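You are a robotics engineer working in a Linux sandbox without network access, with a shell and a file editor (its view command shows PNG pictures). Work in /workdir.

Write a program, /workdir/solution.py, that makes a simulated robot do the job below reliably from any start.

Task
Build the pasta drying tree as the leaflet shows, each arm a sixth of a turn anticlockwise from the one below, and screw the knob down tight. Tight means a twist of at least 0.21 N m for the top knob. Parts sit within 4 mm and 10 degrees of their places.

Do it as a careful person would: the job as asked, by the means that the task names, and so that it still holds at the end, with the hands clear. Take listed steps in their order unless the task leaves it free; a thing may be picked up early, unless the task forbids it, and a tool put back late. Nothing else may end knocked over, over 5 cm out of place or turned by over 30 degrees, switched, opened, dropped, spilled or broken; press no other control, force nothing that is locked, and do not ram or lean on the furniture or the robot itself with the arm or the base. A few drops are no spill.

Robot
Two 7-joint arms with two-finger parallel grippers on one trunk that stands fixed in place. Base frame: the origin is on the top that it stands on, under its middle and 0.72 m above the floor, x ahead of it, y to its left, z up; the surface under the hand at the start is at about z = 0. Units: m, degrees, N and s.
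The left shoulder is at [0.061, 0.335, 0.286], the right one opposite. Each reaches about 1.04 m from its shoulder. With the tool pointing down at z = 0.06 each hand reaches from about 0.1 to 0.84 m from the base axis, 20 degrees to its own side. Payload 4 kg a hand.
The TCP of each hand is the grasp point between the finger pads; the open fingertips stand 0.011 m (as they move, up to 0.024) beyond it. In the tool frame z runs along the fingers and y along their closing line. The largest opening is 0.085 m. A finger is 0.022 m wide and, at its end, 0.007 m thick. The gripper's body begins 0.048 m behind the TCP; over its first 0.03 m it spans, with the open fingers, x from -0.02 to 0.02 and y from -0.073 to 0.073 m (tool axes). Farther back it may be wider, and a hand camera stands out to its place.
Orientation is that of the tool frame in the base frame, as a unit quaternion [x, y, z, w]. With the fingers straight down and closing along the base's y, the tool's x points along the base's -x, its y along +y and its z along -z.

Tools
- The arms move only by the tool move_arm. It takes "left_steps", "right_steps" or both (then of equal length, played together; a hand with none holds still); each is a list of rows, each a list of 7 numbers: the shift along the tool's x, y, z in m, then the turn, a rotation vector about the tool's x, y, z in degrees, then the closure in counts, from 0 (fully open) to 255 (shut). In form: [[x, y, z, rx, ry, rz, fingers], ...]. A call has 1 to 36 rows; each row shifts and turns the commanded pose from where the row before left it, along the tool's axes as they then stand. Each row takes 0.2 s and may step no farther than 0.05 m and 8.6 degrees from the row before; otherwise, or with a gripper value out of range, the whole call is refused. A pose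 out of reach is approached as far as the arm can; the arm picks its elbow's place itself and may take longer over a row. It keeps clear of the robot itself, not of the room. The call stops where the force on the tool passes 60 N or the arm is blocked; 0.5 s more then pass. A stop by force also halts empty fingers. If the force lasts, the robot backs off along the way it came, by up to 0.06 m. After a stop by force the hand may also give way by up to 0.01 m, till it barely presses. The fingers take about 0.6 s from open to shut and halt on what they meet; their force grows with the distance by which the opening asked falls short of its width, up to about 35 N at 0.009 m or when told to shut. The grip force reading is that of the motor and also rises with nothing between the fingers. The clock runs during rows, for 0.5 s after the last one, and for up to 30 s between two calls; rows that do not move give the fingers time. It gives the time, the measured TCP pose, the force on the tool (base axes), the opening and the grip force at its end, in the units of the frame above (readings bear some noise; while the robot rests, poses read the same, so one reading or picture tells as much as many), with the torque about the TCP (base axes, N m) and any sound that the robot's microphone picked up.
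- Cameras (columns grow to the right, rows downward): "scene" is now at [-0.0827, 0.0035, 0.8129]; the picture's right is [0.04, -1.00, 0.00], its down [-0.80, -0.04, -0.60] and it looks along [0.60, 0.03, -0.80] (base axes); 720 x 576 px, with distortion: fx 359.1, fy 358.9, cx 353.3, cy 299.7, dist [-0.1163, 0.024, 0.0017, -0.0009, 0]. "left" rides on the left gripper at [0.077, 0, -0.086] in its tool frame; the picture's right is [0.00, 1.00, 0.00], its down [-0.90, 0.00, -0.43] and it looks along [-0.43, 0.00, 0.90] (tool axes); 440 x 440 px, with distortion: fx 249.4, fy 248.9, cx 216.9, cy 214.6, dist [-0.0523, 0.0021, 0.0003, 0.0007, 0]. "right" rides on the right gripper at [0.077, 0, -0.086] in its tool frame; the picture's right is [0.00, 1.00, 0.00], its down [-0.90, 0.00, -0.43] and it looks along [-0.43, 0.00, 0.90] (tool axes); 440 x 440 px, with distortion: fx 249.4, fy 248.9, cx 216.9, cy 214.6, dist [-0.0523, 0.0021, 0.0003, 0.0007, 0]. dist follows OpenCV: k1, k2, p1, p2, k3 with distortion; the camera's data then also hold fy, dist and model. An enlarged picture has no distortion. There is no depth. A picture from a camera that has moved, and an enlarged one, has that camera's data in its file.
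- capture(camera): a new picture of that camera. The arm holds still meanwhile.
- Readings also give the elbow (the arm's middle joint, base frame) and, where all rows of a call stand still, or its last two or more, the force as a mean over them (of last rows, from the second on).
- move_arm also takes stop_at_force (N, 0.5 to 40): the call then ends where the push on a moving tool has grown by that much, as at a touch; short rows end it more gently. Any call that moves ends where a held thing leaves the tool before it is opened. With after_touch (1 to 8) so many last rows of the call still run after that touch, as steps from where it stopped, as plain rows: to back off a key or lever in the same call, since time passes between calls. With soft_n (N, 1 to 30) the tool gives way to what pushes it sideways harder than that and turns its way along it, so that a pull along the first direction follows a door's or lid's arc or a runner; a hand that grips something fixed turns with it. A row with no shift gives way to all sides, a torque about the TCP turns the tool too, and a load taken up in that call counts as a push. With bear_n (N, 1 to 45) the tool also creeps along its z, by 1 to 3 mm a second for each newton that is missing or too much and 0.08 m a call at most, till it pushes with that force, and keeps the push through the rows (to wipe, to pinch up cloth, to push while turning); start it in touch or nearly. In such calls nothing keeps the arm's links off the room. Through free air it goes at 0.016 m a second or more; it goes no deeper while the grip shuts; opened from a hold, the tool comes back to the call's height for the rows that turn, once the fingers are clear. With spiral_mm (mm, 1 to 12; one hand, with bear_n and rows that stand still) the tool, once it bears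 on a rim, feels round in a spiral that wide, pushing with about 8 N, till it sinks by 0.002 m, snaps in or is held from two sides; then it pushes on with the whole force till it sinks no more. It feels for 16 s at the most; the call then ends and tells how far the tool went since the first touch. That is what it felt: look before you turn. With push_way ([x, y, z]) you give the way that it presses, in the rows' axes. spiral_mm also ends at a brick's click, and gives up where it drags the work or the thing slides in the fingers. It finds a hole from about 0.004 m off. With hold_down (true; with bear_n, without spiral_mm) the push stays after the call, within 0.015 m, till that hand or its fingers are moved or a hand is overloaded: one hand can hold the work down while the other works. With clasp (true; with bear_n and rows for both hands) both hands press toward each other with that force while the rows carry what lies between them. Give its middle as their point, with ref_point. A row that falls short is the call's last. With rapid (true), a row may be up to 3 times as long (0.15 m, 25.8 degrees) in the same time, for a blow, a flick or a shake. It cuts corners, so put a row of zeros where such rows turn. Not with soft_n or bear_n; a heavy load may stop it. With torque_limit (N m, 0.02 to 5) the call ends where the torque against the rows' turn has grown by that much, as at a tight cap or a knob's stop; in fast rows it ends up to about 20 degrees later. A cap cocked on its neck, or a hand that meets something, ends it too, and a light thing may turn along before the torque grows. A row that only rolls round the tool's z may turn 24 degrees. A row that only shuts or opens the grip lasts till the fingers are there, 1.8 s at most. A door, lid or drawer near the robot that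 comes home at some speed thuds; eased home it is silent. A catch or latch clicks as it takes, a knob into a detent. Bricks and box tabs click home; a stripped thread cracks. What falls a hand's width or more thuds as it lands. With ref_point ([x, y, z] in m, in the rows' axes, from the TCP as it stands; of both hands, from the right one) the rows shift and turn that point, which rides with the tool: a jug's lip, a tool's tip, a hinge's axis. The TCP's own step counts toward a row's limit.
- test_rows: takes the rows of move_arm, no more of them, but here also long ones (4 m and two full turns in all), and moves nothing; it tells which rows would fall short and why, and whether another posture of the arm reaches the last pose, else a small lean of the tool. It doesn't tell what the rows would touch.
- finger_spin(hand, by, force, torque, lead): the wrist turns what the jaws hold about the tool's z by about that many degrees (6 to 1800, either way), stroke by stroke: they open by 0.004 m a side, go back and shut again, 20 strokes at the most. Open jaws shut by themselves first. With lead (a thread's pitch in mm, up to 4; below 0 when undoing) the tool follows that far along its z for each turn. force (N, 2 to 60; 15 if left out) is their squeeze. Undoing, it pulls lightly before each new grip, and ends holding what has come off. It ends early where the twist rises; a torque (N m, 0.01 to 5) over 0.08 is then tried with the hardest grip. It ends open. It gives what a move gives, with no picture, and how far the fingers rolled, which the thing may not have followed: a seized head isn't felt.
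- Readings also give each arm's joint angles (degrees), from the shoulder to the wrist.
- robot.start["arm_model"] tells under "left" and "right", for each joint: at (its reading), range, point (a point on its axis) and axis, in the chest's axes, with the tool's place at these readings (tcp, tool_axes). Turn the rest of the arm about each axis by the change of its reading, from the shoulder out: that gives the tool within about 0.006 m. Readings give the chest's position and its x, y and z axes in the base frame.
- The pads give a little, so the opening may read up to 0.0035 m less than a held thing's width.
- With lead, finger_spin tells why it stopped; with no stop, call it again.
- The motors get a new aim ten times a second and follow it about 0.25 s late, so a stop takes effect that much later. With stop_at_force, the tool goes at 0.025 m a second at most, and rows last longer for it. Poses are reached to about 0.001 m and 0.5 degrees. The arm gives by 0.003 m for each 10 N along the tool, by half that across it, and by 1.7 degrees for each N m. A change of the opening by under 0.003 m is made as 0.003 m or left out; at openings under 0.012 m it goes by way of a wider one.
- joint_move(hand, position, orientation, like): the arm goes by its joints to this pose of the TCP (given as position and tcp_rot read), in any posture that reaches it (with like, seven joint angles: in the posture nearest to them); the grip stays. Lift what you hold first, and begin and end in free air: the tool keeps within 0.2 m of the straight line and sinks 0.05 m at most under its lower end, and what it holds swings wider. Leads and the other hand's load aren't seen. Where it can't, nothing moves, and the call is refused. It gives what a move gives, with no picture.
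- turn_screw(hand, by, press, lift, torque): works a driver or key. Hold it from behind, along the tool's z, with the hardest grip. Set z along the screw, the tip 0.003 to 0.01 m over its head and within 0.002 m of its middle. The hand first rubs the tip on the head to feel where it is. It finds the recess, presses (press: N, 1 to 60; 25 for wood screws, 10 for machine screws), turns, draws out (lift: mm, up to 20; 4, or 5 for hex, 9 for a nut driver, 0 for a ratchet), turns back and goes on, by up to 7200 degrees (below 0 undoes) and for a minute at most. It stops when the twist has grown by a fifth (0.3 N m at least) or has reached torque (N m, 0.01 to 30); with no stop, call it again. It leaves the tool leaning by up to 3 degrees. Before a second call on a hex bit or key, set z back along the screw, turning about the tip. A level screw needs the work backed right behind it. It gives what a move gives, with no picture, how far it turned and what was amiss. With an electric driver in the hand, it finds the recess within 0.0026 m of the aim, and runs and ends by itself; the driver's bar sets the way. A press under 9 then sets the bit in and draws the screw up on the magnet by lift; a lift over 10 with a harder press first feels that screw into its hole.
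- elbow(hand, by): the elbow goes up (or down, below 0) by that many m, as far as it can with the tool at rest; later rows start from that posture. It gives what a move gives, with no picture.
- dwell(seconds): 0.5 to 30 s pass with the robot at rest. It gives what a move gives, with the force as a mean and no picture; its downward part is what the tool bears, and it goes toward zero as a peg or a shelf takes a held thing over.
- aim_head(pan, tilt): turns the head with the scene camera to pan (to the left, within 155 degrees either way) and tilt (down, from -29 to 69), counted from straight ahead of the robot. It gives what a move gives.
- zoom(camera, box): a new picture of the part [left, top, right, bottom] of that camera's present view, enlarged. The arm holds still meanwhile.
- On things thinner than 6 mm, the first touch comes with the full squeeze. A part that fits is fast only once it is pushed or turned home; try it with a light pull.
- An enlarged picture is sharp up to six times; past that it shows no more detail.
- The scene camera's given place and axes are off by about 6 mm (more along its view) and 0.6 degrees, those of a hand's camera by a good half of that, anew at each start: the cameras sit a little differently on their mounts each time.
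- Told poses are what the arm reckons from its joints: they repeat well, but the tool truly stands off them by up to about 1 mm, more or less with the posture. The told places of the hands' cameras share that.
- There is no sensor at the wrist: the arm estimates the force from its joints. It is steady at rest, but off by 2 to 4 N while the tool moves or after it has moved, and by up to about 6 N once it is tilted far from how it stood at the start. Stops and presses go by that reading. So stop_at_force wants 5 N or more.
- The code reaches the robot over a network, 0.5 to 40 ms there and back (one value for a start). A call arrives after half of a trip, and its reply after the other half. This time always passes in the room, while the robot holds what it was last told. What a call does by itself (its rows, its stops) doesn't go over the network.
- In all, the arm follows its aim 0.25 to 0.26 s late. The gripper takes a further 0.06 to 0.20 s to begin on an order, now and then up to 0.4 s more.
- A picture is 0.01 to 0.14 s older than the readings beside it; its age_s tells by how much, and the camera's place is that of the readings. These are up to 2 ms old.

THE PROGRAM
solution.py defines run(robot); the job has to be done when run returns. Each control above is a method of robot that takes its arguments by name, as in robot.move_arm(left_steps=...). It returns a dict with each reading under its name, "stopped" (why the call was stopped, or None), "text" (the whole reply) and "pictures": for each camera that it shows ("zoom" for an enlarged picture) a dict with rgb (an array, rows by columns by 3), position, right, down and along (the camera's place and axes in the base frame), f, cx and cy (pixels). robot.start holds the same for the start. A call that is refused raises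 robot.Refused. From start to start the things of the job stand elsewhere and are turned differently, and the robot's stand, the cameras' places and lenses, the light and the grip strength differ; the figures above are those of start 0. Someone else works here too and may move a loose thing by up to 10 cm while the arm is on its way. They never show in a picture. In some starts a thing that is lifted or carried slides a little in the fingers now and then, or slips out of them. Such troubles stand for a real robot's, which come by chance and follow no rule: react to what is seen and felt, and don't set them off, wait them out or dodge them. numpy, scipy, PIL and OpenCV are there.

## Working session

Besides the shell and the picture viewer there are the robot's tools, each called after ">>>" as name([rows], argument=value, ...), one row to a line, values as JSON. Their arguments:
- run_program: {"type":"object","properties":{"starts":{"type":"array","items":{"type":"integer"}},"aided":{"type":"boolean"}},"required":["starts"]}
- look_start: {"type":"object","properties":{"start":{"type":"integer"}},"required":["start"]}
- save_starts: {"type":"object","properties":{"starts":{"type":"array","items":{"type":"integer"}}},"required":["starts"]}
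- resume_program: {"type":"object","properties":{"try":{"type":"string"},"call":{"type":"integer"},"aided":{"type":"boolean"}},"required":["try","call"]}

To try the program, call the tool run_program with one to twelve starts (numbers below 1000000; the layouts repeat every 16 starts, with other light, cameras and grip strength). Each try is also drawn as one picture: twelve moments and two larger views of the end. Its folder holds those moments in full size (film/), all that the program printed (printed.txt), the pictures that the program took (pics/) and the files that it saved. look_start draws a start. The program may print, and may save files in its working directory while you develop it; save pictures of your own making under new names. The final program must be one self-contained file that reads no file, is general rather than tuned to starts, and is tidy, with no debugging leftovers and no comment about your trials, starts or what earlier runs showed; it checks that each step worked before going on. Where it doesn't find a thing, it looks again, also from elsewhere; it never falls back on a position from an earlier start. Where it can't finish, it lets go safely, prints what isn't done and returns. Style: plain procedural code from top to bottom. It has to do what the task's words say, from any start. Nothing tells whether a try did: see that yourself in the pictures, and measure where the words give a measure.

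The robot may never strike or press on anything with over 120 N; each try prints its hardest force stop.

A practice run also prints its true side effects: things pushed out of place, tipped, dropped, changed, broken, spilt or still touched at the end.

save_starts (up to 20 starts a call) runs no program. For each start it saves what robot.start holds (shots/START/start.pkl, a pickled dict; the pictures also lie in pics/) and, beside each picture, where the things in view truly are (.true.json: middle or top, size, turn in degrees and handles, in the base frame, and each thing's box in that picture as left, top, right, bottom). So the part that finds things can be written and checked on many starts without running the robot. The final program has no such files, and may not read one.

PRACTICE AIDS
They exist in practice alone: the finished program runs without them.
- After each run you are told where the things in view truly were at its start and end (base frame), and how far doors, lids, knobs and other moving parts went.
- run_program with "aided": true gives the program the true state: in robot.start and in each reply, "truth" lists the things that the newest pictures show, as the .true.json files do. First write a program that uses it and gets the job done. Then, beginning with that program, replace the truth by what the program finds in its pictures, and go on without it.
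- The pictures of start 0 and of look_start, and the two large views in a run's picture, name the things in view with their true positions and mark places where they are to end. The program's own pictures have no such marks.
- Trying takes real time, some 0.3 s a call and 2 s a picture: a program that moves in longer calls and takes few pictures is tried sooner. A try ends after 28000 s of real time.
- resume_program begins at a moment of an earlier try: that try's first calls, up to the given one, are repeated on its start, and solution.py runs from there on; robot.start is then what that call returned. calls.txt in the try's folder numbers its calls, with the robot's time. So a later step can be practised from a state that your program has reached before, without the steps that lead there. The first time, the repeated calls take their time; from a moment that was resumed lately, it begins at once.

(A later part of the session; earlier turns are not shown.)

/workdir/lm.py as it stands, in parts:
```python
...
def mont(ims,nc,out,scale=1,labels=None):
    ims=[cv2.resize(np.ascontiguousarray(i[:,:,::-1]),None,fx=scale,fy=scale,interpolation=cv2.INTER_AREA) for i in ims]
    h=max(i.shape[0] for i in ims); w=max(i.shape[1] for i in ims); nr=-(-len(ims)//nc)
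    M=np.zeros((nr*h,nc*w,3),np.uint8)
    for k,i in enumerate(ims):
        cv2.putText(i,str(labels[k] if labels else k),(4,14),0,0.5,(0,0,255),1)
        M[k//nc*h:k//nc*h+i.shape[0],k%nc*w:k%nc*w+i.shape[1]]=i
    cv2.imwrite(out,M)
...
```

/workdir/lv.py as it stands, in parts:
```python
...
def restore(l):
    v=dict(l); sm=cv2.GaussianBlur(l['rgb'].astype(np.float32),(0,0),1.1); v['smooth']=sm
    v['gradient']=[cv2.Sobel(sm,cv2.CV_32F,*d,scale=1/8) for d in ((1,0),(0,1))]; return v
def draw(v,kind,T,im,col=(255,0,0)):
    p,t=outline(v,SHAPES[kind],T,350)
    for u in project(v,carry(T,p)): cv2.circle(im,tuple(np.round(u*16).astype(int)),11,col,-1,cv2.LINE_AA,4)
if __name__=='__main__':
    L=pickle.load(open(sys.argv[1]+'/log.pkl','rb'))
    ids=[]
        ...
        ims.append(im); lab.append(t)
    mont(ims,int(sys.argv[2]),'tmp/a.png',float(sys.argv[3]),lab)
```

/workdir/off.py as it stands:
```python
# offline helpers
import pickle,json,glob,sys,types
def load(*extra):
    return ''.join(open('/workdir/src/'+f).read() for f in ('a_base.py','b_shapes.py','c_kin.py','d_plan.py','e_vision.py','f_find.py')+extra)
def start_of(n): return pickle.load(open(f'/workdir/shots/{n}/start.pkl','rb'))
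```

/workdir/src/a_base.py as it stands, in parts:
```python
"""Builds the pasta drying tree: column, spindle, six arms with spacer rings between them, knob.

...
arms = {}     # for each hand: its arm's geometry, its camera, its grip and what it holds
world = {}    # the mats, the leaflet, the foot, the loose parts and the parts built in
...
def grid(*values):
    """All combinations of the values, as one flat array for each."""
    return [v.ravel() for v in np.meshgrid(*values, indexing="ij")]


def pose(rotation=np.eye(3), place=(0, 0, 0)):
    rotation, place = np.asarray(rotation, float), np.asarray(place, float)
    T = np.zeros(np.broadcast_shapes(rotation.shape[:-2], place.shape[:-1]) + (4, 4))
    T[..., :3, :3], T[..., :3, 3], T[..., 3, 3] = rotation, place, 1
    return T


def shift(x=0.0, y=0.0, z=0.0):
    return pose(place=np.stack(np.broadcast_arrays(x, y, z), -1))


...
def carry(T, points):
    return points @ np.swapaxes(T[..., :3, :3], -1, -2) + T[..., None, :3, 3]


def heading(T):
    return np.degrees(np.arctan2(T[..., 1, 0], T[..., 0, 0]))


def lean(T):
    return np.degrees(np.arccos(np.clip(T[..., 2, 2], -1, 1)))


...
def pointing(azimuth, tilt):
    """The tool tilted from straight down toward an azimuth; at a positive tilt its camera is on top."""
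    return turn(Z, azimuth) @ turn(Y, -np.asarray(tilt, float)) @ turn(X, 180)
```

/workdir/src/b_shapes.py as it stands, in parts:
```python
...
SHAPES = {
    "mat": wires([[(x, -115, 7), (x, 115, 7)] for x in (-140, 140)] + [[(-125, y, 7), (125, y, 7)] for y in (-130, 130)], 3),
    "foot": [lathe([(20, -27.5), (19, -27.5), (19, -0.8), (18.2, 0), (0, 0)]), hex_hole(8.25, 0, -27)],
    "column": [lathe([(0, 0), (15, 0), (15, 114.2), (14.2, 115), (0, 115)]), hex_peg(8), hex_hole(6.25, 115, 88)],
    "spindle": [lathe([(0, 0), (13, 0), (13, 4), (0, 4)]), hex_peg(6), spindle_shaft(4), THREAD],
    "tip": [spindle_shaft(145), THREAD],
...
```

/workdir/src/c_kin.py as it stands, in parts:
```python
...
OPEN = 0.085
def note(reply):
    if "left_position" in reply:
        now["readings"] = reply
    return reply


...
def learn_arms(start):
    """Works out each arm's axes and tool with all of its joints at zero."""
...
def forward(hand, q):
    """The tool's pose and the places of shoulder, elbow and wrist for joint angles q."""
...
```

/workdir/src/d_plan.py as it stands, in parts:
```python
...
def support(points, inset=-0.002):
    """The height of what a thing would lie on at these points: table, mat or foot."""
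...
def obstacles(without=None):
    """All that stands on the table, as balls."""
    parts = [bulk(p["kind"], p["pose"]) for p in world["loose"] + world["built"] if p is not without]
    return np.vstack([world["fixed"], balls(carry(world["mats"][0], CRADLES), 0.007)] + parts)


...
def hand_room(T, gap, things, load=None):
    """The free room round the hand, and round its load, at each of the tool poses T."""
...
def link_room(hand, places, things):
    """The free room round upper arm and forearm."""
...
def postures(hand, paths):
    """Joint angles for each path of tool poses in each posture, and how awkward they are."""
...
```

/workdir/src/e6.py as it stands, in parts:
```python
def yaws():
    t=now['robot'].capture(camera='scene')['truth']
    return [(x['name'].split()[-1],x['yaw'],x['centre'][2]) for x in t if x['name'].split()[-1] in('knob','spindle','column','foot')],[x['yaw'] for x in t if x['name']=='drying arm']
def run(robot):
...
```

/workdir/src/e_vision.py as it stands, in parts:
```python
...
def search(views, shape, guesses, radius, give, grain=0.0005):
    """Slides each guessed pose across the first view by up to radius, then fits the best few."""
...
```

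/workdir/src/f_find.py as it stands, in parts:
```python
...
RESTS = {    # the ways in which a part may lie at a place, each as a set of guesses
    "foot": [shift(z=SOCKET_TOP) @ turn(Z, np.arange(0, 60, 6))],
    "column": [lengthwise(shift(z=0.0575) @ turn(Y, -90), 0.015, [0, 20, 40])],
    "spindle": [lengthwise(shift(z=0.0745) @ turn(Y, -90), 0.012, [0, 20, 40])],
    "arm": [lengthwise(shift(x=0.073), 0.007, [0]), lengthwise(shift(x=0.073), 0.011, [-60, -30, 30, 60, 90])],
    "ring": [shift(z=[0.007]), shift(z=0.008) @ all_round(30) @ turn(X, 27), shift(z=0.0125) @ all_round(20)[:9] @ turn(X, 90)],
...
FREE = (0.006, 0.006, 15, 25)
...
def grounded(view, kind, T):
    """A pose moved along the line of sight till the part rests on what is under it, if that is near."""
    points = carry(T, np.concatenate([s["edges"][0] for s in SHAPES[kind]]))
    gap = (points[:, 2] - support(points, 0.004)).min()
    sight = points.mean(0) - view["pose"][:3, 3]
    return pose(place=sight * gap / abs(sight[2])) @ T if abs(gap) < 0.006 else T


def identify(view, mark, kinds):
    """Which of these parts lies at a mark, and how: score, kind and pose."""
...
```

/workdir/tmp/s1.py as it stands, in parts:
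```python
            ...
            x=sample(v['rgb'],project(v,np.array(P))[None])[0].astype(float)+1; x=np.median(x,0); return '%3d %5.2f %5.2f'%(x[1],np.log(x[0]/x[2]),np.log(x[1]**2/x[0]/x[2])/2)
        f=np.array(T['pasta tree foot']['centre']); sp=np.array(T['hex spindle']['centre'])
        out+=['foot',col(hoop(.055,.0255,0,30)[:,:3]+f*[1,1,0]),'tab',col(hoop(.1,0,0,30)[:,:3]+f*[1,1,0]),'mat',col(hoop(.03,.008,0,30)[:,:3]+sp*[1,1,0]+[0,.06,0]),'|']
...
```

```bash
cd /workdir && cat > tmp/h1.py <<'E'
import sys; sys.path.insert(0,'/workdir')
from off import *
exec(load()); np.set_printoptions(precision=3,suppress=True,linewidth=200)
S=pickle.load(open('runs/016_start1/states.pkl','rb')); w,a,_=pickle.loads(S[max(S)]); world.update(w); arms.update(a); note(start_of(1))
print([T[:3,3] for T in world['mats']],world['middle'])
spot=world['mats'][0][:3,3]
azimuth, tilt, rise = grid(np.arange(0, 360, 30), [0, -20, 20], [0, 0.12])
paths = (pose(place=spot) @ pointing(azimuth, tilt) @ shift(z=-.33 - rise))[:, None]
print(hand_room(paths[:6,0],OPEN,obstacles())); q,c=postures('left',paths); print(c.min(1)[:12], q[0,10,0])
print(link_room('left',forward('left',q[0,8:14])[1],obstacles()))
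E
python3 tmp/h1.py
cat > tmp/id.py <<'E'
import sys,glob; sys.path.insert(0,'/workdir')
from off import *; from lm import mont
from lv import restore,draw
exec(load()); np.set_printoptions(precision=1,suppress=True,linewidth=200)
NAME={'pasta tree foot':'foot','wooden column':'column','hex spindle':'spindle','drying arm':'arm','spacer ring':'ring','top knob':'knob'}
MID={'foot':(0,0,-.0265),'column':(0,0,.0445),'spindle':(0,0,.0745),'arm':(.073,0,0),'ring':(0,0,0),'knob':(0,0,.019)}
def truth(n):
    T={}
    for c in ('scene','left','right'):
        for t in json.load(open(f'shots/{n%16}/pics/000_{c}.true.json'))['things']:
            if t['name'] in NAME: T[(t['name'],tuple(t['centre']))]=t
    return list(T.values())
ims=[];lab=[]; redo='redo' in sys.argv
for d in sorted(glob.glob('runs/'+sys.argv[1]+'*')):
    n=int(d.split('start')[1]); T=truth(n); print(d); ok=[]
    for i,l in enumerate(pickle.load(open(d+'/log.pkl','rb'))):
        if 'result' not in l: continue
        world.update(mats=l['mats'],built=l['built']); v=restore(l); sc,k,P=identify(v,l['mark'],l['kinds']) if redo else l['result']
        if k!='foot': P=grounded(v,k,P)
        c=carry(P,np.array([MID[k]]))[0]; t=min(T,key=lambda t:norm(np.subtract(t['centre'],l['mark'][:3,3])[:2])); e=(c-t['centre'])*1000; dm=norm(np.subtract(t['centre'],l['mark'][:3,3])[:2])
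        tl=min(abs(lean(P)-t['tilt']),abs(180-lean(P)-t['tilt']) if k!='knob' else 999)
        good=NAME[t['name']]==k and norm(e)<3.5 and tl<8 and sc>=.45
        if good: ok.append('%s%.2f/%.2f/%.1f/%.0f'%(k[0],l['vote'],sc,norm(e),tl))
        elif dm>.03 and sc<.45: ok.append('-%s%.2f/%.2f'%(k[0],l['vote'],sc))
        else:
            print('  ',len(ims),i,k,'vote %.2f score %.2f'%(l['vote'],sc),NAME[t['name']],e,'lean %.0f true %d'%(lean(P),t['tilt']),[(f['kind'][0],round(f['score'],2)) for f in l['fits']])
            im=l['rgb'].copy(); draw(v,k,P,im); ims.append(im); lab.append(f'{len(lab)} s{n} {k} {sc:.2f}')
    print('   ',*ok)
if ims: mont(ims[:18],6,'tmp/a.png',.72,lab)
E
python3 tmp/id.py 016
```

```text
[array([0.475, 0.388, 0.   ]), array([ 0.488, -0.227,  0.   ])] [0.48  0.084 0.   ]
[0.311 0.431 0.288 0.408 0.176 0.206]
[0.   2.83  inf  inf 0.21 0.   0.   2.83  inf  inf 0.01 0.  ] [-7.967 14.995  0.    84.703 -0.001 80.298  7.986]
[[-0.004]
 [-0.004]
 [-0.005]
 [-0.005]
 [-0.006]
 [-0.006]]
runs/016_start1
   0 16 spindle vote 0.64 score 0.49 arm [-16.9  59.2   1.6] lean 93 true 0 [('a', np.float64(0.28)), ('a', np.float64(0.32)), ('s', np.float64(0.49))]
   1 20 knob vote 0.82 score 0.32 foot [-1.2  7.1 20.7] lean 21 true 0 [('r', np.float64(0.18)), ('r', np.float64(0.25)), ('r', np.float64(0.25)), ('k', np.float64(0.26)), ('k', np.float64(0.19)), ('k', np.float64(0.26)), ('k', np.float64(0.32))]
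   2 25 arm vote 0.92 score 0.46 arm [-24.8  12.3  11.6] lean 55 true 24 [('a', np.float64(0.31)), ('a', np.float64(0.46)), ('s', np.float64(0.39))]
   3 26 arm vote 0.90 score 0.64 arm [-3.3  2.3  3. ] lean 26 true 24 [('a', np.float64(0.46)), ('a', np.float64(0.64)), ('s', np.float64(0.35))]
   4 28 arm vote 0.84 score 0.58 arm [-1.1  1.3  4. ] lean 18 true 0 [('a', np.float64(0.56)), ('a', np.float64(0.58)), ('s', np.float64(0.29))]
   5 29 ring vote 0.79 score 0.68 arm [178.7 104.6  -6.7] lean 97 true 2 [('r', np.float64(0.22)), ('r', np.float64(0.2)), ('r', np.float64(0.68)), ('k', np.float64(0.22)), ('k', np.float64(0.1)), ('k', np.float64(0.31)), ('k', np.float64(0.26))]
    f2.00/0.65/1.9/0 c0.96/0.77/0.8/0 s0.97/0.78/1.9/1 a0.80/0.77/0.7/0 -s0.71/0.42 a0.69/0.74/0.8/0 -s0.64/0.36 -a0.61/0.35 -a0.60/0.17 -r0.73/0.26 -r0.73/0.28 -k0.71/0.38 a0.90/0.72/1.7/1 -k0.77/0.28 -r0.75/0.33 -r0.70/0.29 -r0.69/0.17
runs/016_start12
   6 13 spindle vote 0.64 score 0.39 ring [-28.4  -5.9  -7.8] lean 95 true 0 [('a', np.float64(0.18)), ('a', np.float64(0.36)), ('s', np.float64(0.39))]
   7 20 knob vote 0.76 score 0.25 knob [ 6.2 16.1  7.1] lean 20 true 82 [('r', np.float64(0.13)), ('r', np.float64(0.21)), ('r', np.float64(0.19)), ('k', np.float64(0.22)), ('k', np.float64(0.17)), ('k', np.float64(0.18)), ('k', np.float64(0.25))]
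    f2.00/0.68/0.5/0 c0.99/0.73/0.6/0 s0.97/0.62/2.2/2 -a0.59/0.41 -s0.56/0.38 -s0.56/0.35 r0.85/0.82/0.1/0 r0.82/0.83/0.4/0 -r0.79/0.24 r0.68/0.75/1.0/0 -k0.68/0.28 -k0.64/0.32 a0.94/0.53/1.5/1 a0.93/0.49/1.4/0 a0.93/0.74/1.4/1 a0.92/0.72/0.7/0 a0.88/0.75/0.8/1 a0.87/0.74/0.9/1 -r0.68/0.25 k0.65/0.63/1.2/0 -k0.62/0.22 -r0.62/0.43 -r0.61/0.28
runs/016_start13
   8 19 spindle vote 0.68 score 0.46 spindle [ 49.    3.1 -12.1] lean 91 true 90 [('a', np.float64(0.35)), ('a', np.float64(0.26)), ('s', np.float64(0.46))]
   9 24 ring vote 0.73 score 0.71 ring [221.7 -19.1   1.1] lean 96 true 31 [('r', np.float64(0.18)), ('r', np.float64(0.19)), ('r', np.float64(0.71)), ('k', np.float64(0.2)), ('k', np.float64(0.16)), ('k', np.float64(0.32)), ('k', np.float64(0.22))]
   10 25 ring vote 0.69 score 0.70 ring [459.  -45.7   7.2] lean 82 true 39 [('r', np.float64(0.17)), ('r', np.float64(0.2)), ('r', np.float64(0.7)), ('k', np.float64(0.25)), ('k', np.float64(0.15)), ('k', np.float64(0.29)), ('k', np.float64(0.26))]
   11 28 ring vote 0.67 score 0.64 ring [425.5  53.   -8.4] lean 96 true 39 [('r', np.float64(0.16)), ('r', np.float64(0.16)), ('r', np.float64(0.64)), ('k', np.float64(0.14)), ('k', np.float64(0.14)), ('k', np.float64(0.3)), ('k', np.float64(0.22))]
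   12 30 ring vote 0.65 score 0.68 ring [  8.  -63.4  -0. ] lean 85 true 39 [('r', np.float64(0.06)), ('r', np.float64(0.15)), ('r', np.float64(0.68)), ('k', np.float64(0.11)), ('k', np.float64(0.11)), ('k', np.float64(0.28)), ('k', np.float64(0.12))]
   13 40 arm vote 0.91 score 0.59 arm [ 3.2 -0.9 -5.3] lean 90 true 0 [('a', np.float64(0.51)), ('a', np.float64(0.59)), ('s', np.float64(0.46))]
   14 42 arm vote 0.87 score 0.79 arm [-0.2 -0.1 -3.1] lean 35 true 0 [('a', np.float64(0.79)), ('a', np.float64(0.79)), ('s', np.float64(0.56))]
   15 43 arm vote 0.74 score 0.53 arm [11.1 -4.8 -6.9] lean 4 true 0 [('a', np.float64(0.53)), ('a', np.float64(0.53)), ('s', np.float64(0.45))]
   16 46 knob vote 0.72 score 0.77 arm [  57.8 -257.9    8. ] lean 48 true 1 [('r', np.float64(0.06)), ('r', np.float64(0.14)), ('r', np.float64(0.15)), ('k', np.float64(0.12)), ('k', np.float64(0.07)), ('k', np.float64(0.32)), ('k', np.float64(0.77))]
    -f0.71/0.14 -f0.70/0.12 -f0.68/0.15 -f0.67/0.16 -c0.86/0.31 -c0.79/0.17 -c0.73/0.26 -c0.69/0.18 -s0.72/0.44 -s0.66/0.44 -a0.65/0.37 -a0.63/0.31 r0.75/0.83/0.0/0 -r0.68/0.30 -k0.68/0.30 -k0.65/0.21 -r0.65/0.30 f2.00/0.75/0.5/1 -c0.65/0.38 -c0.64/0.32 -c0.63/0.30 -c0.61/0.34 a0.93/0.81/3.0/2 a0.92/0.80/0.6/2 a0.90/0.76/0.4/0 -k0.91/0.35 -k0.87/0.34
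runs/016_start6
   17 12 spindle vote 0.97 score 0.60 spindle [-5.7 -1.1  9.6] lean 89 true 90 [('a', np.float64(0.27)), ('a', np.float64(0.3)), ('s', np.float64(0.6))]
   18 19 knob vote 0.79 score 0.33 foot [-0.2  8.4 20.5] lean 18 true 0 [('r', np.float64(0.2)), ('r', np.float64(0.26)), ('r', np.float64(0.31)), ('k', np.float64(0.2)), ('k', np.float64(0.23)), ('k', np.float64(0.26)), ('k', np.float64(0.33))]
   19 20 ring vote 0.76 score 0.66 ring [209.1 -73.6   5.7] lean 82 true 0 [('r', np.float64(0.22)), ('r', np.float64(0.23)), ('r', np.float64(0.66)), ('k', np.float64(0.3)), ('k', np.float64(0.12)), ('k', np.float64(0.37)), ('k', np.float64(0.26))]
   20 24 ring vote 0.69 score 0.70 ring [-29.3 -50.6  -2.1] lean 87 true 0 [('r', np.float64(0.19)), ('r', np.float64(0.17)), ('r', np.float64(0.7)), ('k', np.float64(0.23)), ('k', np.float64(0.14)), ('k', np.float64(0.27)), ('k', np.float64(0.22))]
   21 30 arm vote 0.92 score 0.47 arm [  7.7   1.3 -12. ] lean 86 true 0 [('a', np.float64(0.41)), ('a', np.float64(0.47)), ('s', np.float64(0.38))]
   22 33 ring vote 0.77 score 0.45 foot [25.7 -5.4 19.3] lean 87 true 0 [('r', np.float64(0.21)), ('r', np.float64(0.26)), ('r', np.float64(0.45)), ('k', np.float64(0.22)), ('k', np.float64(0.18)), ('k', np.float64(0.18)), ('k', np.float64(0.34))]
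   23 35 ring vote 0.73 score 0.52 arm [-19.2  12.4   0.3] lean 97 true 2 [('r', np.float64(0.13)), ('r', np.float64(0.2)), ('r', np.float64(0.52)), ('k', np.float64(0.15)), ('k', np.float64(0.08)), ('k', np.float64(0.35)), ('k', np.float64(0.15))]
    f2.00/0.63/2.0/1 c0.97/0.73/1.0/0 s0.95/0.65/0.7/1 -s0.53/0.39 -s0.52/0.41 -s0.51/0.38 -a0.51/0.36 r0.85/0.82/1.4/0 r0.71/0.81/1.3/0 -r0.69/0.24 -k0.69/0.35 -k0.67/0.39 a0.94/0.77/1.4/1 a0.93/0.72/0.6/0 a0.92/0.68/1.5/6 a0.90/0.67/0.5/0 a0.89/0.73/0.4/0 -k0.75/0.23 -r0.70/0.32 -k0.70/0.44
```

View /workdir/tmp/a.png

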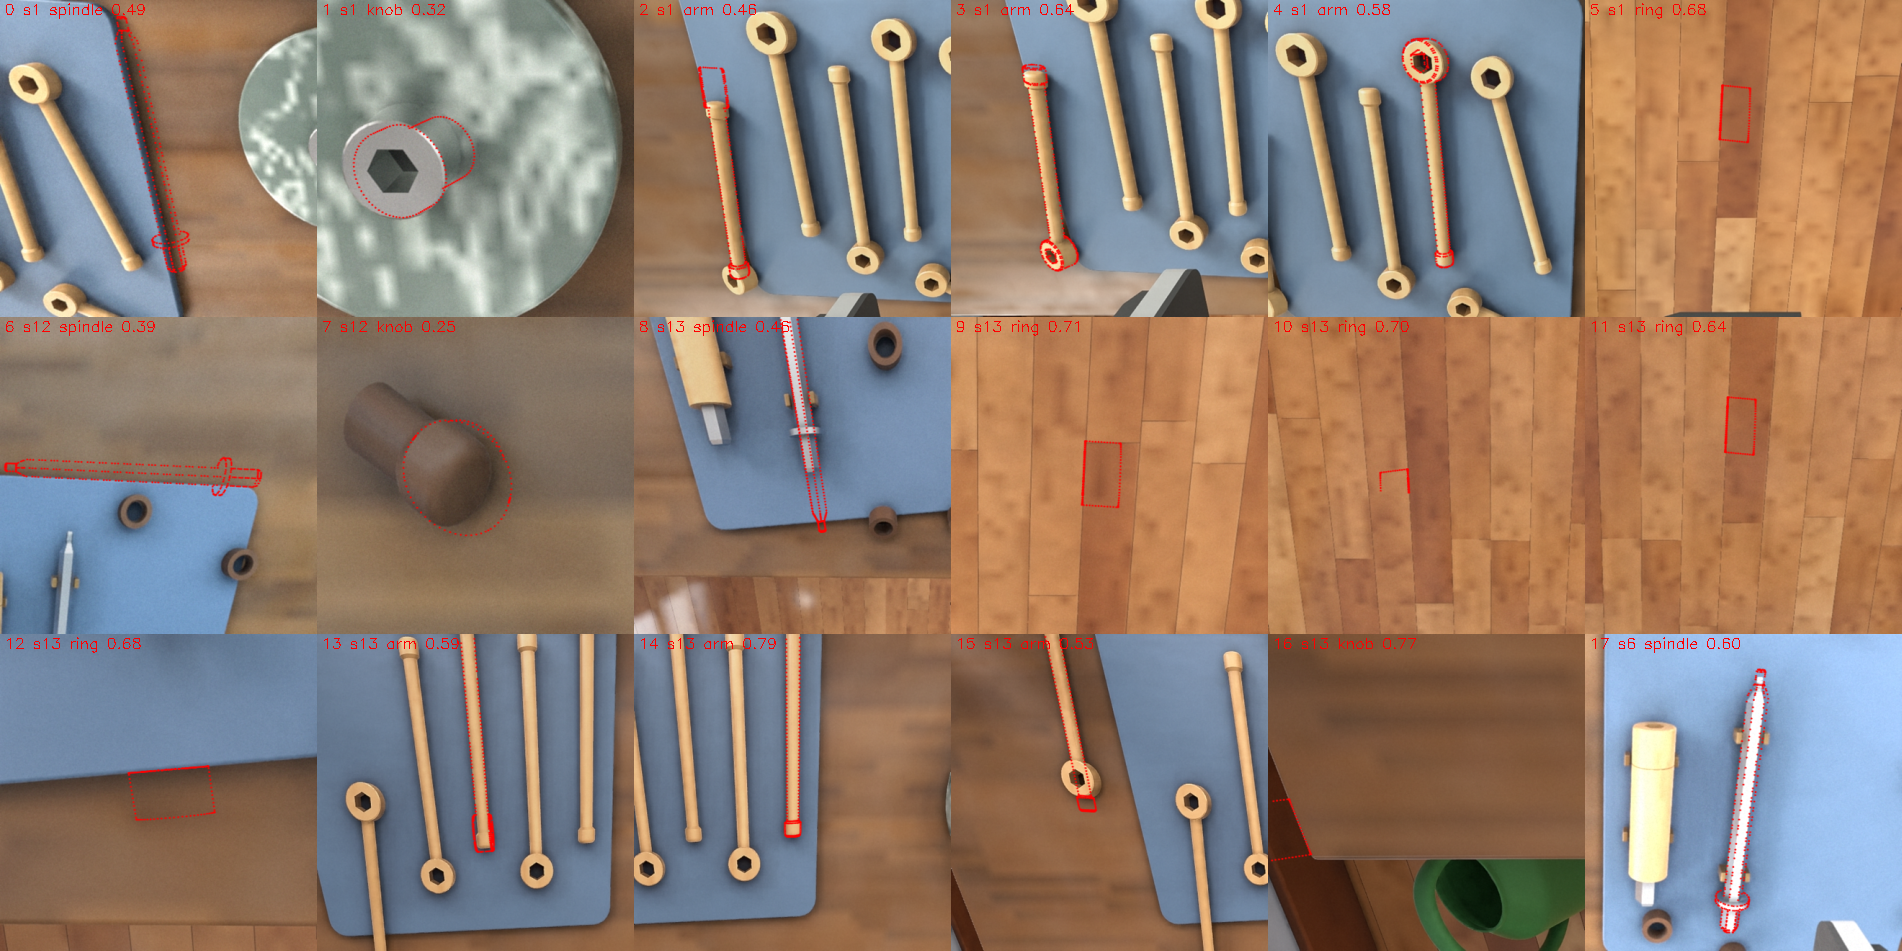

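```bash
cd /workdir && cat > tmp/id2.py <<'E'
exec(open('/workdir/tmp/id.py').read().split("ims=[];lab")[0])
import time
def shrink(l,k):
    l=dict(l); l['rgb']=cv2.resize(l['rgb'],None,fx=1/k,fy=1/k,interpolation=cv2.INTER_AREA); l['f']=l['f']/k; l['centre']=(l['centre']+.5)/k-.5; return restore(l)
print(arms, end='')
learn_arms(start_of(1)); print(arms['left']['points'][:2]*1000)
def test(n,i,k=1,rad=.018,grain=.0008):
    l=pickle.load(open(f'runs/016_start{n}/log.pkl','rb'))[i]; world.update(mats=l['mats'],built=l['built']); v=shrink(l,k); T=truth(n)
    t=min(T,key=lambda t:norm(np.subtract(t['centre'],l['mark'][:3,3])[:2])); base=shift(z=support(l['mark'][None,:3,3])[0])@l['mark']; o=[]; t0=time.time()
    for kind in l['kinds']:
        for g in RESTS[kind]:
            P,s=search([v],SHAPES[kind],base@g,rad,FREE,grain); e=norm(carry(P,np.array([MID[kind]]))[0]-t['centre'])*1000; o.append('%s %.2f e%.0f l%.0f'%(kind[0],s,e,lean(P)))
    print(n,i,k,t['name'],t['tilt'],'mark',(l['mark'][:2,3]-t['centre'][:2])*1000,round(heading(l['mark'])),t['yaw'],'|',' | '.join(o),round(time.time()-t0,1))
for k in (1,2,3): test(12,20,k)
for k in (1,2): test(13,24,k); test(6,20,k)
for n,i in ((1,25),(1,26),(1,28),(6,30),(6,12)):
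    test(n,i); test(n,i,1,.035,.0012); test(n,i,2,.035,.0012)
E
python3 tmp/id2.py
```

```text
{}[[ 60.  330.1 157.7]
 [ 59.9 335.5 286. ]]
12 20 1 top knob 82 mark [ 9.8 21.4] 0 -77.0 | r 0.13 e21 l2 | r 0.21 e11 l29 | r 0.19 e7 l94 | k 0.22 e14 l1 | k 0.17 e13 l179 | k 0.18 e4 l91 | k 0.25 e17 l20 0.4
12 20 2 top knob 82 mark [ 9.8 21.4] 0 -77.0 | r 0.17 e21 l3 | r 0.24 e12 l29 | r 0.38 e14 l85 | k 0.32 e16 l0 | k 0.22 e14 l176 | k 0.44 e8 l78 | k 0.39 e15 l21 0.4
12 20 3 top knob 82 mark [ 9.8 21.4] 0 -77.0 | r 0.17 e19 l11 | r 0.28 e12 l31 | r 0.49 e13 l85 | k 0.43 e17 l4 | k 0.31 e14 l171 | k 0.51 e12 l80 | k 0.50 e11 l28 0.4
13 24 1 spacer ring 31 mark [218.7 -16.4] 0 -71.0 | r 0.18 e216 l6 | r 0.19 e228 l29 | r 0.71 e222 l96 | k 0.20 e223 l3 | k 0.16 e217 l178 | k 0.32 e222 l85 | k 0.22 e216 l22 0.4
6 20 1 spacer ring 0 mark [192.6 -80.5] 0 5.0 | r 0.22 e224 l6 | r 0.23 e207 l27 | r 0.66 e222 l82 | k 0.30 e224 l7 | k 0.12 e223 l173 | k 0.37 e224 l81 | k 0.26 e214 l15 0.5
13 24 2 spacer ring 31 mark [218.7 -16.4] 0 -71.0 | r 0.25 e221 l3 | r 0.27 e223 l34 | r 0.59 e222 l95 | k 0.27 e225 l4 | k 0.17 e221 l177 | k 0.36 e219 l82 | k 0.29 e218 l21 0.4
6 20 2 spacer ring 0 mark [192.6 -80.5] 0 5.0 | r 0.27 e226 l9 | r 0.28 e210 l29 | r 0.65 e221 l83 | k 0.36 e225 l3 | k 0.17 e224 l176 | k 0.42 e220 l88 | k 0.35 e216 l18 0.4
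1 25 1 drying arm 24 mark [-39.    5.4] 170 169.0 | a 0.31 e31 l3 | a 0.46 e30 l55 | s 0.39 e40 l100 0.7
1 25 1 drying arm 24 mark [-39.    5.4] 170 169.0 | a 0.43 e13 l6 | a 0.54 e16 l28 | s 0.25 e37 l89 0.6
1 25 2 drying arm 24 mark [-39.    5.4] 170 169.0 | a 0.50 e13 l8 | a 0.62 e15 l27 | s 0.34 e43 l89 0.6
1 26 1 drying arm 24 mark [-16.5   0.4] 170 169.0 | a 0.46 e7 l3 | a 0.64 e6 l26 | s 0.35 e2 l97 0.7
1 26 1 drying arm 24 mark [-16.5   0.4] 170 169.0 | a 0.49 e7 l4 | a 0.69 e6 l25 | s 0.32 e27 l90 0.7
1 26 2 drying arm 24 mark [-16.5   0.4] 170 169.0 | a 0.58 e0 l21 | a 0.78 e2 l24 | s 0.37 e19 l90 0.6
1 28 1 drying arm 0 mark [-1.5 -1.1] 174 -3.0 | a 0.56 e0 l1 | a 0.58 e0 l18 | s 0.29 e21 l79 0.7
1 28 1 drying arm 0 mark [-1.5 -1.1] 174 -3.0 | a 0.75 e0 l0 | a 0.75 e0 l0 | s 0.40 e15 l93 0.7
1 28 2 drying arm 0 mark [-1.5 -1.1] 174 -3.0 | a 0.77 e2 l6 | a 0.76 e1 l2 | s 0.41 e16 l93 0.7
6 30 1 drying arm 0 mark [19.9 -0.1] 0 0.0 | a 0.41 e13 l3 | a 0.47 e14 l86 | s 0.38 e13 l93 0.6
6 30 1 drying arm 0 mark [19.9 -0.1] 0 0.0 | a 0.67 e2 l5 | a 0.47 e7 l94 | s 0.46 e20 l96 0.6
6 30 2 drying arm 0 mark [19.9 -0.1] 0 0.0 | a 0.78 e1 l4 | a 0.60 e2 l86 | s 0.48 e21 l69 0.6
6 12 1 hex spindle 90 mark [-16.4   1.5] 176 88.0 | a 0.27 e12 l7 | a 0.30 e8 l91 | s 0.60 e11 l89 0.7
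6 12 1 hex spindle 90 mark [-16.4   1.5] 176 88.0 | a 0.26 e15 l17 | a 0.31 e7 l67 | s 0.59 e11 l89 0.6
6 12 2 hex spindle 90 mark [-16.4   1.5] 176 88.0 | a 0.43 e8 l9 | a 0.48 e9 l92 | s 0.61 e7 l91 0.7
```

```bash
cd /workdir && ls && cat build.sh && wc -l src/*.py && cat src/a_base.py src/b_shapes.py
```

```text
build.sh
fake.py
grid.py
lm.py
lv.py
meas.py
mont.py
off.py
pics
resume.txt
runs
shots
solution.py
src
start0
tmp
#!/bin/bash
cd /workdir; cat src/a_base.py src/b_shapes.py src/c_kin.py src/d_plan.py src/e_vision.py src/f_find.py "$@" > solution.py
   90 src/a_base.py
  112 src/b_shapes.py
  141 src/c_kin.py
   60 src/d0.py
  261 src/d_plan.py
   50 src/dev.py
   13 src/e1.py
   56 src/e2.py
   20 src/e3.py
   45 src/e4.py
   22 src/e5.py
    9 src/e6.py
   19 src/e7.py
   15 src/e8.py
  167 src/e_vision.py
  221 src/f_find.py
  309 src/g_job.py
   53 src/k0.py
   78 src/v0.py
 1741 total
"""Builds the pasta drying tree: column, spindle, six arms with spacer rings between them, knob.

Poses are 4 x 4 matrices in the base frame. Lengths are in m and angles in degrees, but for the
outlines of parts and hands, which are in mm. A part's z is its axis, upward in the finished tree;
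its x points to a corner of its hexagon, which on a drying arm is the way of the rod.
"""
import cv2
import numpy as np
from numpy.linalg import inv, norm
from scipy.optimize import least_squares
from scipy.spatial.distance import cdist
from scipy.spatial.transform import Rotation

X, Y, Z = np.eye(3)
HANDS = ("left", "right")
OTHER = {"left": "right", "right": "left"}

now = {}      # the robot and its latest readings
arms = {}     # for each hand: its arm's geometry, its camera, its grip and what it holds
world = {}    # the mats, the leaflet, the foot, the loose parts and the parts built in


class Setback(Exception):
    """A step did not work and has to be tried afresh."""


# ---------------------------------------------------------------- geometry

def unit(v):
    return v / np.maximum(norm(v, axis=-1, keepdims=True), 1e-12)


def wrap(angle, period=360):
    return (angle + period / 2) % period - period / 2


def grid(*values):
    """All combinations of the values, as one flat array for each."""
    return [v.ravel() for v in np.meshgrid(*values, indexing="ij")]


def pose(rotation=np.eye(3), place=(0, 0, 0)):
    rotation, place = np.asarray(rotation, float), np.asarray(place, float)
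    T = np.zeros(np.broadcast_shapes(rotation.shape[:-2], place.shape[:-1]) + (4, 4))
    T[..., :3, :3], T[..., :3, 3], T[..., 3, 3] = rotation, place, 1
    return T


def shift(x=0.0, y=0.0, z=0.0):
    return pose(place=np.stack(np.broadcast_arrays(x, y, z), -1))


def turn(axis, angle):
    a = np.radians(np.asarray(angle, float))[..., None, None]
    K = np.cross(np.eye(3), axis)
    return pose(np.eye(3) + np.sin(a) * K + (1 - np.cos(a)) * (K @ K))


def nudge(x):
    """The pose for a shift x[:3] and a rotation vector x[3:] in radians."""
    return pose(Rotation.from_rotvec(x[3:]).as_matrix(), x[:3])


def carry(T, points):
    return points @ np.swapaxes(T[..., :3, :3], -1, -2) + T[..., None, :3, 3]


def heading(T):
    return np.degrees(np.arctan2(T[..., 1, 0], T[..., 0, 0]))


def lean(T):
    return np.degrees(np.arccos(np.clip(T[..., 2, 2], -1, 1)))


def apart(A, B):
    """The distance and the angle between two poses."""
    angle = np.degrees(Rotation.from_matrix(A[:3, :3].T @ B[:3, :3]).magnitude())
    return norm(A[:3, 3] - B[:3, 3]), angle


def upright(place, angle):
    return pose(place=place) @ turn(Z, angle)


def pointing(azimuth, tilt):
    """The tool tilted from straight down toward an azimuth; at a positive tilt its camera is on top."""
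    return turn(Z, azimuth) @ turn(Y, -np.asarray(tilt, float)) @ turn(X, 180)


# ---------------------------------------------------------------- the shapes of the parts

def lathe(profile, sides=60, at=np.eye(4)):
    """A round or hexagonal surface from (radius, height) pairs; a profile that runs down is a hole.

    The first and the last stretch of the profile only give the faces that adjoin the surface.
    Each sample of its edges has a point, a direction and the normals of the two faces there.
    """
    r, z = np.array(profile, float).T / 1000
    half = np.pi / sides
    a = np.arange(sides) * 2 * half
    to_corner = np.stack([np.cos(a), np.sin(a), 0 * a], 1) / (np.cos(half) if sides == 6 else 1)
    to_face = np.stack([np.cos(a + half), np.sin(a + half), 0 * a], 1)
    corner = r[:, None, None] * to_corner + z[:, None, None] * Z
    normal = unit(np.diff(z)[:, None, None] * to_face - np.diff(r)[:, None, None] * Z)
    lines = [(corner[i], np.roll(corner[i], -1, 0), normal[i - 1], normal[i]) for i in range(1, len(r) - 1)]
    lines += [(corner[i], corner[i + 1], np.roll(normal[i], 1, 0), normal[i])
              for i in range(1, len(r) - 2) if z[i] != z[i + 1]]
    samples = []
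    for p, q, one, two in lines:
        length = norm(q[0] - p[0])
        count = max(1, round(length / (0.0012 if length < 0.03 else 0.0024)))
        samples += [np.stack([p + (k + 0.5) / count * (q - p), unit(q - p), one, two]) for k in range(count)]
    edges = np.concatenate(samples, 1) @ at[:3, :3].T
    edges[0] += at[:3, 3]
    hole = z[-1] < z[0]
    order = slice(-2, 0, -1) if hole else slice(1, -1)
    return dict(edges=edges, r=r[order], z=z[order], sides=sides, back=inv(at), hole=hole)


def wires(lines, pitch):
    """A shape of straight edges that always show, from the ends of each."""
    samples = []
    for p, q in np.array(lines, float):
        points = np.linspace(p, q, int(norm(q - p) / pitch) + 2) / 1000
        samples.append(np.stack(np.broadcast_arrays(points, unit(q - p), Z, -Z)))
    return [dict(edges=np.concatenate(samples, 1), r=[0], z=[0], sides=0, back=np.eye(4), hole=False)]


def hex_hole(radius, top, bottom, through=False):
    return lathe([(radius + 1, top), (radius, top), (radius, bottom), (radius + 1 if through else 0, bottom)], 6)


def hex_peg(radius):
    return lathe([(0, -26), (radius - 1.3, -26), (radius, -23), (radius, 0), (radius + 1, 0)], 6)


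def spindle_shaft(start):
    return lathe([(6, start - 1), (6, start), (6, 158.3), (2.8, 166), (0, 166)], 6)


THREAD = lathe([(0, 166), (2.85, 166), (2.85, 174), (2.1, 175), (0, 175)], 18)
KNOB_CAP = [(11 + 5 * np.cos(a), 33 + 5 * np.sin(a)) for a in np.radians(np.arange(0, 91, 18))]
SHAPES = {
    "mat": wires([[(x, -115, 7), (x, 115, 7)] for x in (-140, 140)] + [[(-125, y, 7), (125, y, 7)] for y in (-130, 130)], 3),
    "foot": [lathe([(20, -27.5), (19, -27.5), (19, -0.8), (18.2, 0), (0, 0)]), hex_hole(8.25, 0, -27)],
    "column": [lathe([(0, 0), (15, 0), (15, 114.2), (14.2, 115), (0, 115)]), hex_peg(8), hex_hole(6.25, 115, 88)],
    "spindle": [lathe([(0, 0), (13, 0), (13, 4), (0, 4)]), hex_peg(6), spindle_shaft(4), THREAD],
    "tip": [spindle_shaft(145), THREAD],
    "arm": [lathe([(0, -7), (13.2, -7), (14, -6.2), (14, 6.2), (13.2, 7), (0, 7)]), hex_hole(6.35, 7, -7, True),
            lathe([(5, 12), (5, 13), (5, 147.5), (6.8, 149), (6.8, 157.5), (6.4, 158.9), (5.5, 159.7), (4.3, 160),
                   (0, 160)], 30, turn(Y, 90))],
    "ring": [lathe([(0, -7), (12.5, -7), (12.5, 7), (0, 7)]), lathe([(9, 7), (8.5, 7), (8.5, -7), (9, -7)], 48)],
    "knob": [lathe([(0, 0), (12.5, 0), (12.5, 24), (16, 24)] + KNOB_CAP + [(0, 38)])],
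}
WIDTH = {"column": 0.030, "spindle": 0.012, "arm": 0.028, "ring": 0.025, "knob": 0.032}
SOCKET_TOP = 0.053    # the height of the foot's socket, where the column's shoulder rests
STEPS = ([("column", 0.0), ("spindle", 0.115)]
         + [("ring" if k % 2 else "arm", 0.126 + 0.014 * k) for k in range(11)]
         + [("knob", 0.273)])    # the leaflet's order, with each part's height over the socket


def inside(shape, points):
    solid = np.zeros(points.shape[:-1], bool)
    for s in shape:
        x, y, z = np.moveaxis(carry(s["back"], points), -1, 0)
        r = np.maximum(abs(y), abs(y) / 2 + 0.866 * abs(x)) if s["sides"] == 6 else np.hypot(x, y)
        skin = -1e-4 if s["hole"] else 1e-4
        within = (r < np.interp(z, s["z"], s["r"]) - skin) & (z > s["z"][0] + skin) & (z < s["z"][-1] - skin)
        solid = solid & ~within if s["hole"] else solid | within
    return solid


def balls(points, radius):
    points = np.reshape(points, (-1, 3))
    return np.column_stack([points, np.broadcast_to(radius, len(points))])


def chain(start, end, radius, pitch):
    count = int(norm(np.subtract(end, start)) / pitch) + 2
    return balls(np.linspace(start, end, count), radius)


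def hoop(radius, height, thickness, count):
    a = np.arange(count) * 2 * np.pi / count
    return balls(np.stack([radius * np.cos(a), radius * np.sin(a), height + 0 * a], 1), thickness)


BULK = {    # each part as balls (x, y, z, radius), for keeping clear of it
    "foot": np.vstack([hoop(0.068, -0.041, 0.0135, 32), hoop(0.008, -0.01, 0.013, 6)]),
    "column": np.vstack([chain(0.008 * Z, 0.107 * Z, 0.016, 0.012), chain(-0.02 * Z, 0 * Z, 0.009, 0.01)]),
    "spindle": np.vstack([chain(-0.021 * Z, 0.169 * Z, 0.0072, 0.007), hoop(0.009, 0.002, 0.0045, 8)]),
    "arm": np.vstack([hoop(0.007, 0, 0.008, 6), chain(0.018 * X, 0.154 * X, 0.0065, 0.009)]),
    "ring": hoop(0.006, 0, 0.0078, 8),
    "knob": np.vstack([chain(0.009 * Z, 0.02 * Z, 0.0135, 0.01), hoop(0.008, 0.031, 0.0088, 8)]),
}


def bulk(kind, T):
    return balls(carry(T, BULK[kind][:, :3]), BULK[kind][:, 3])
```

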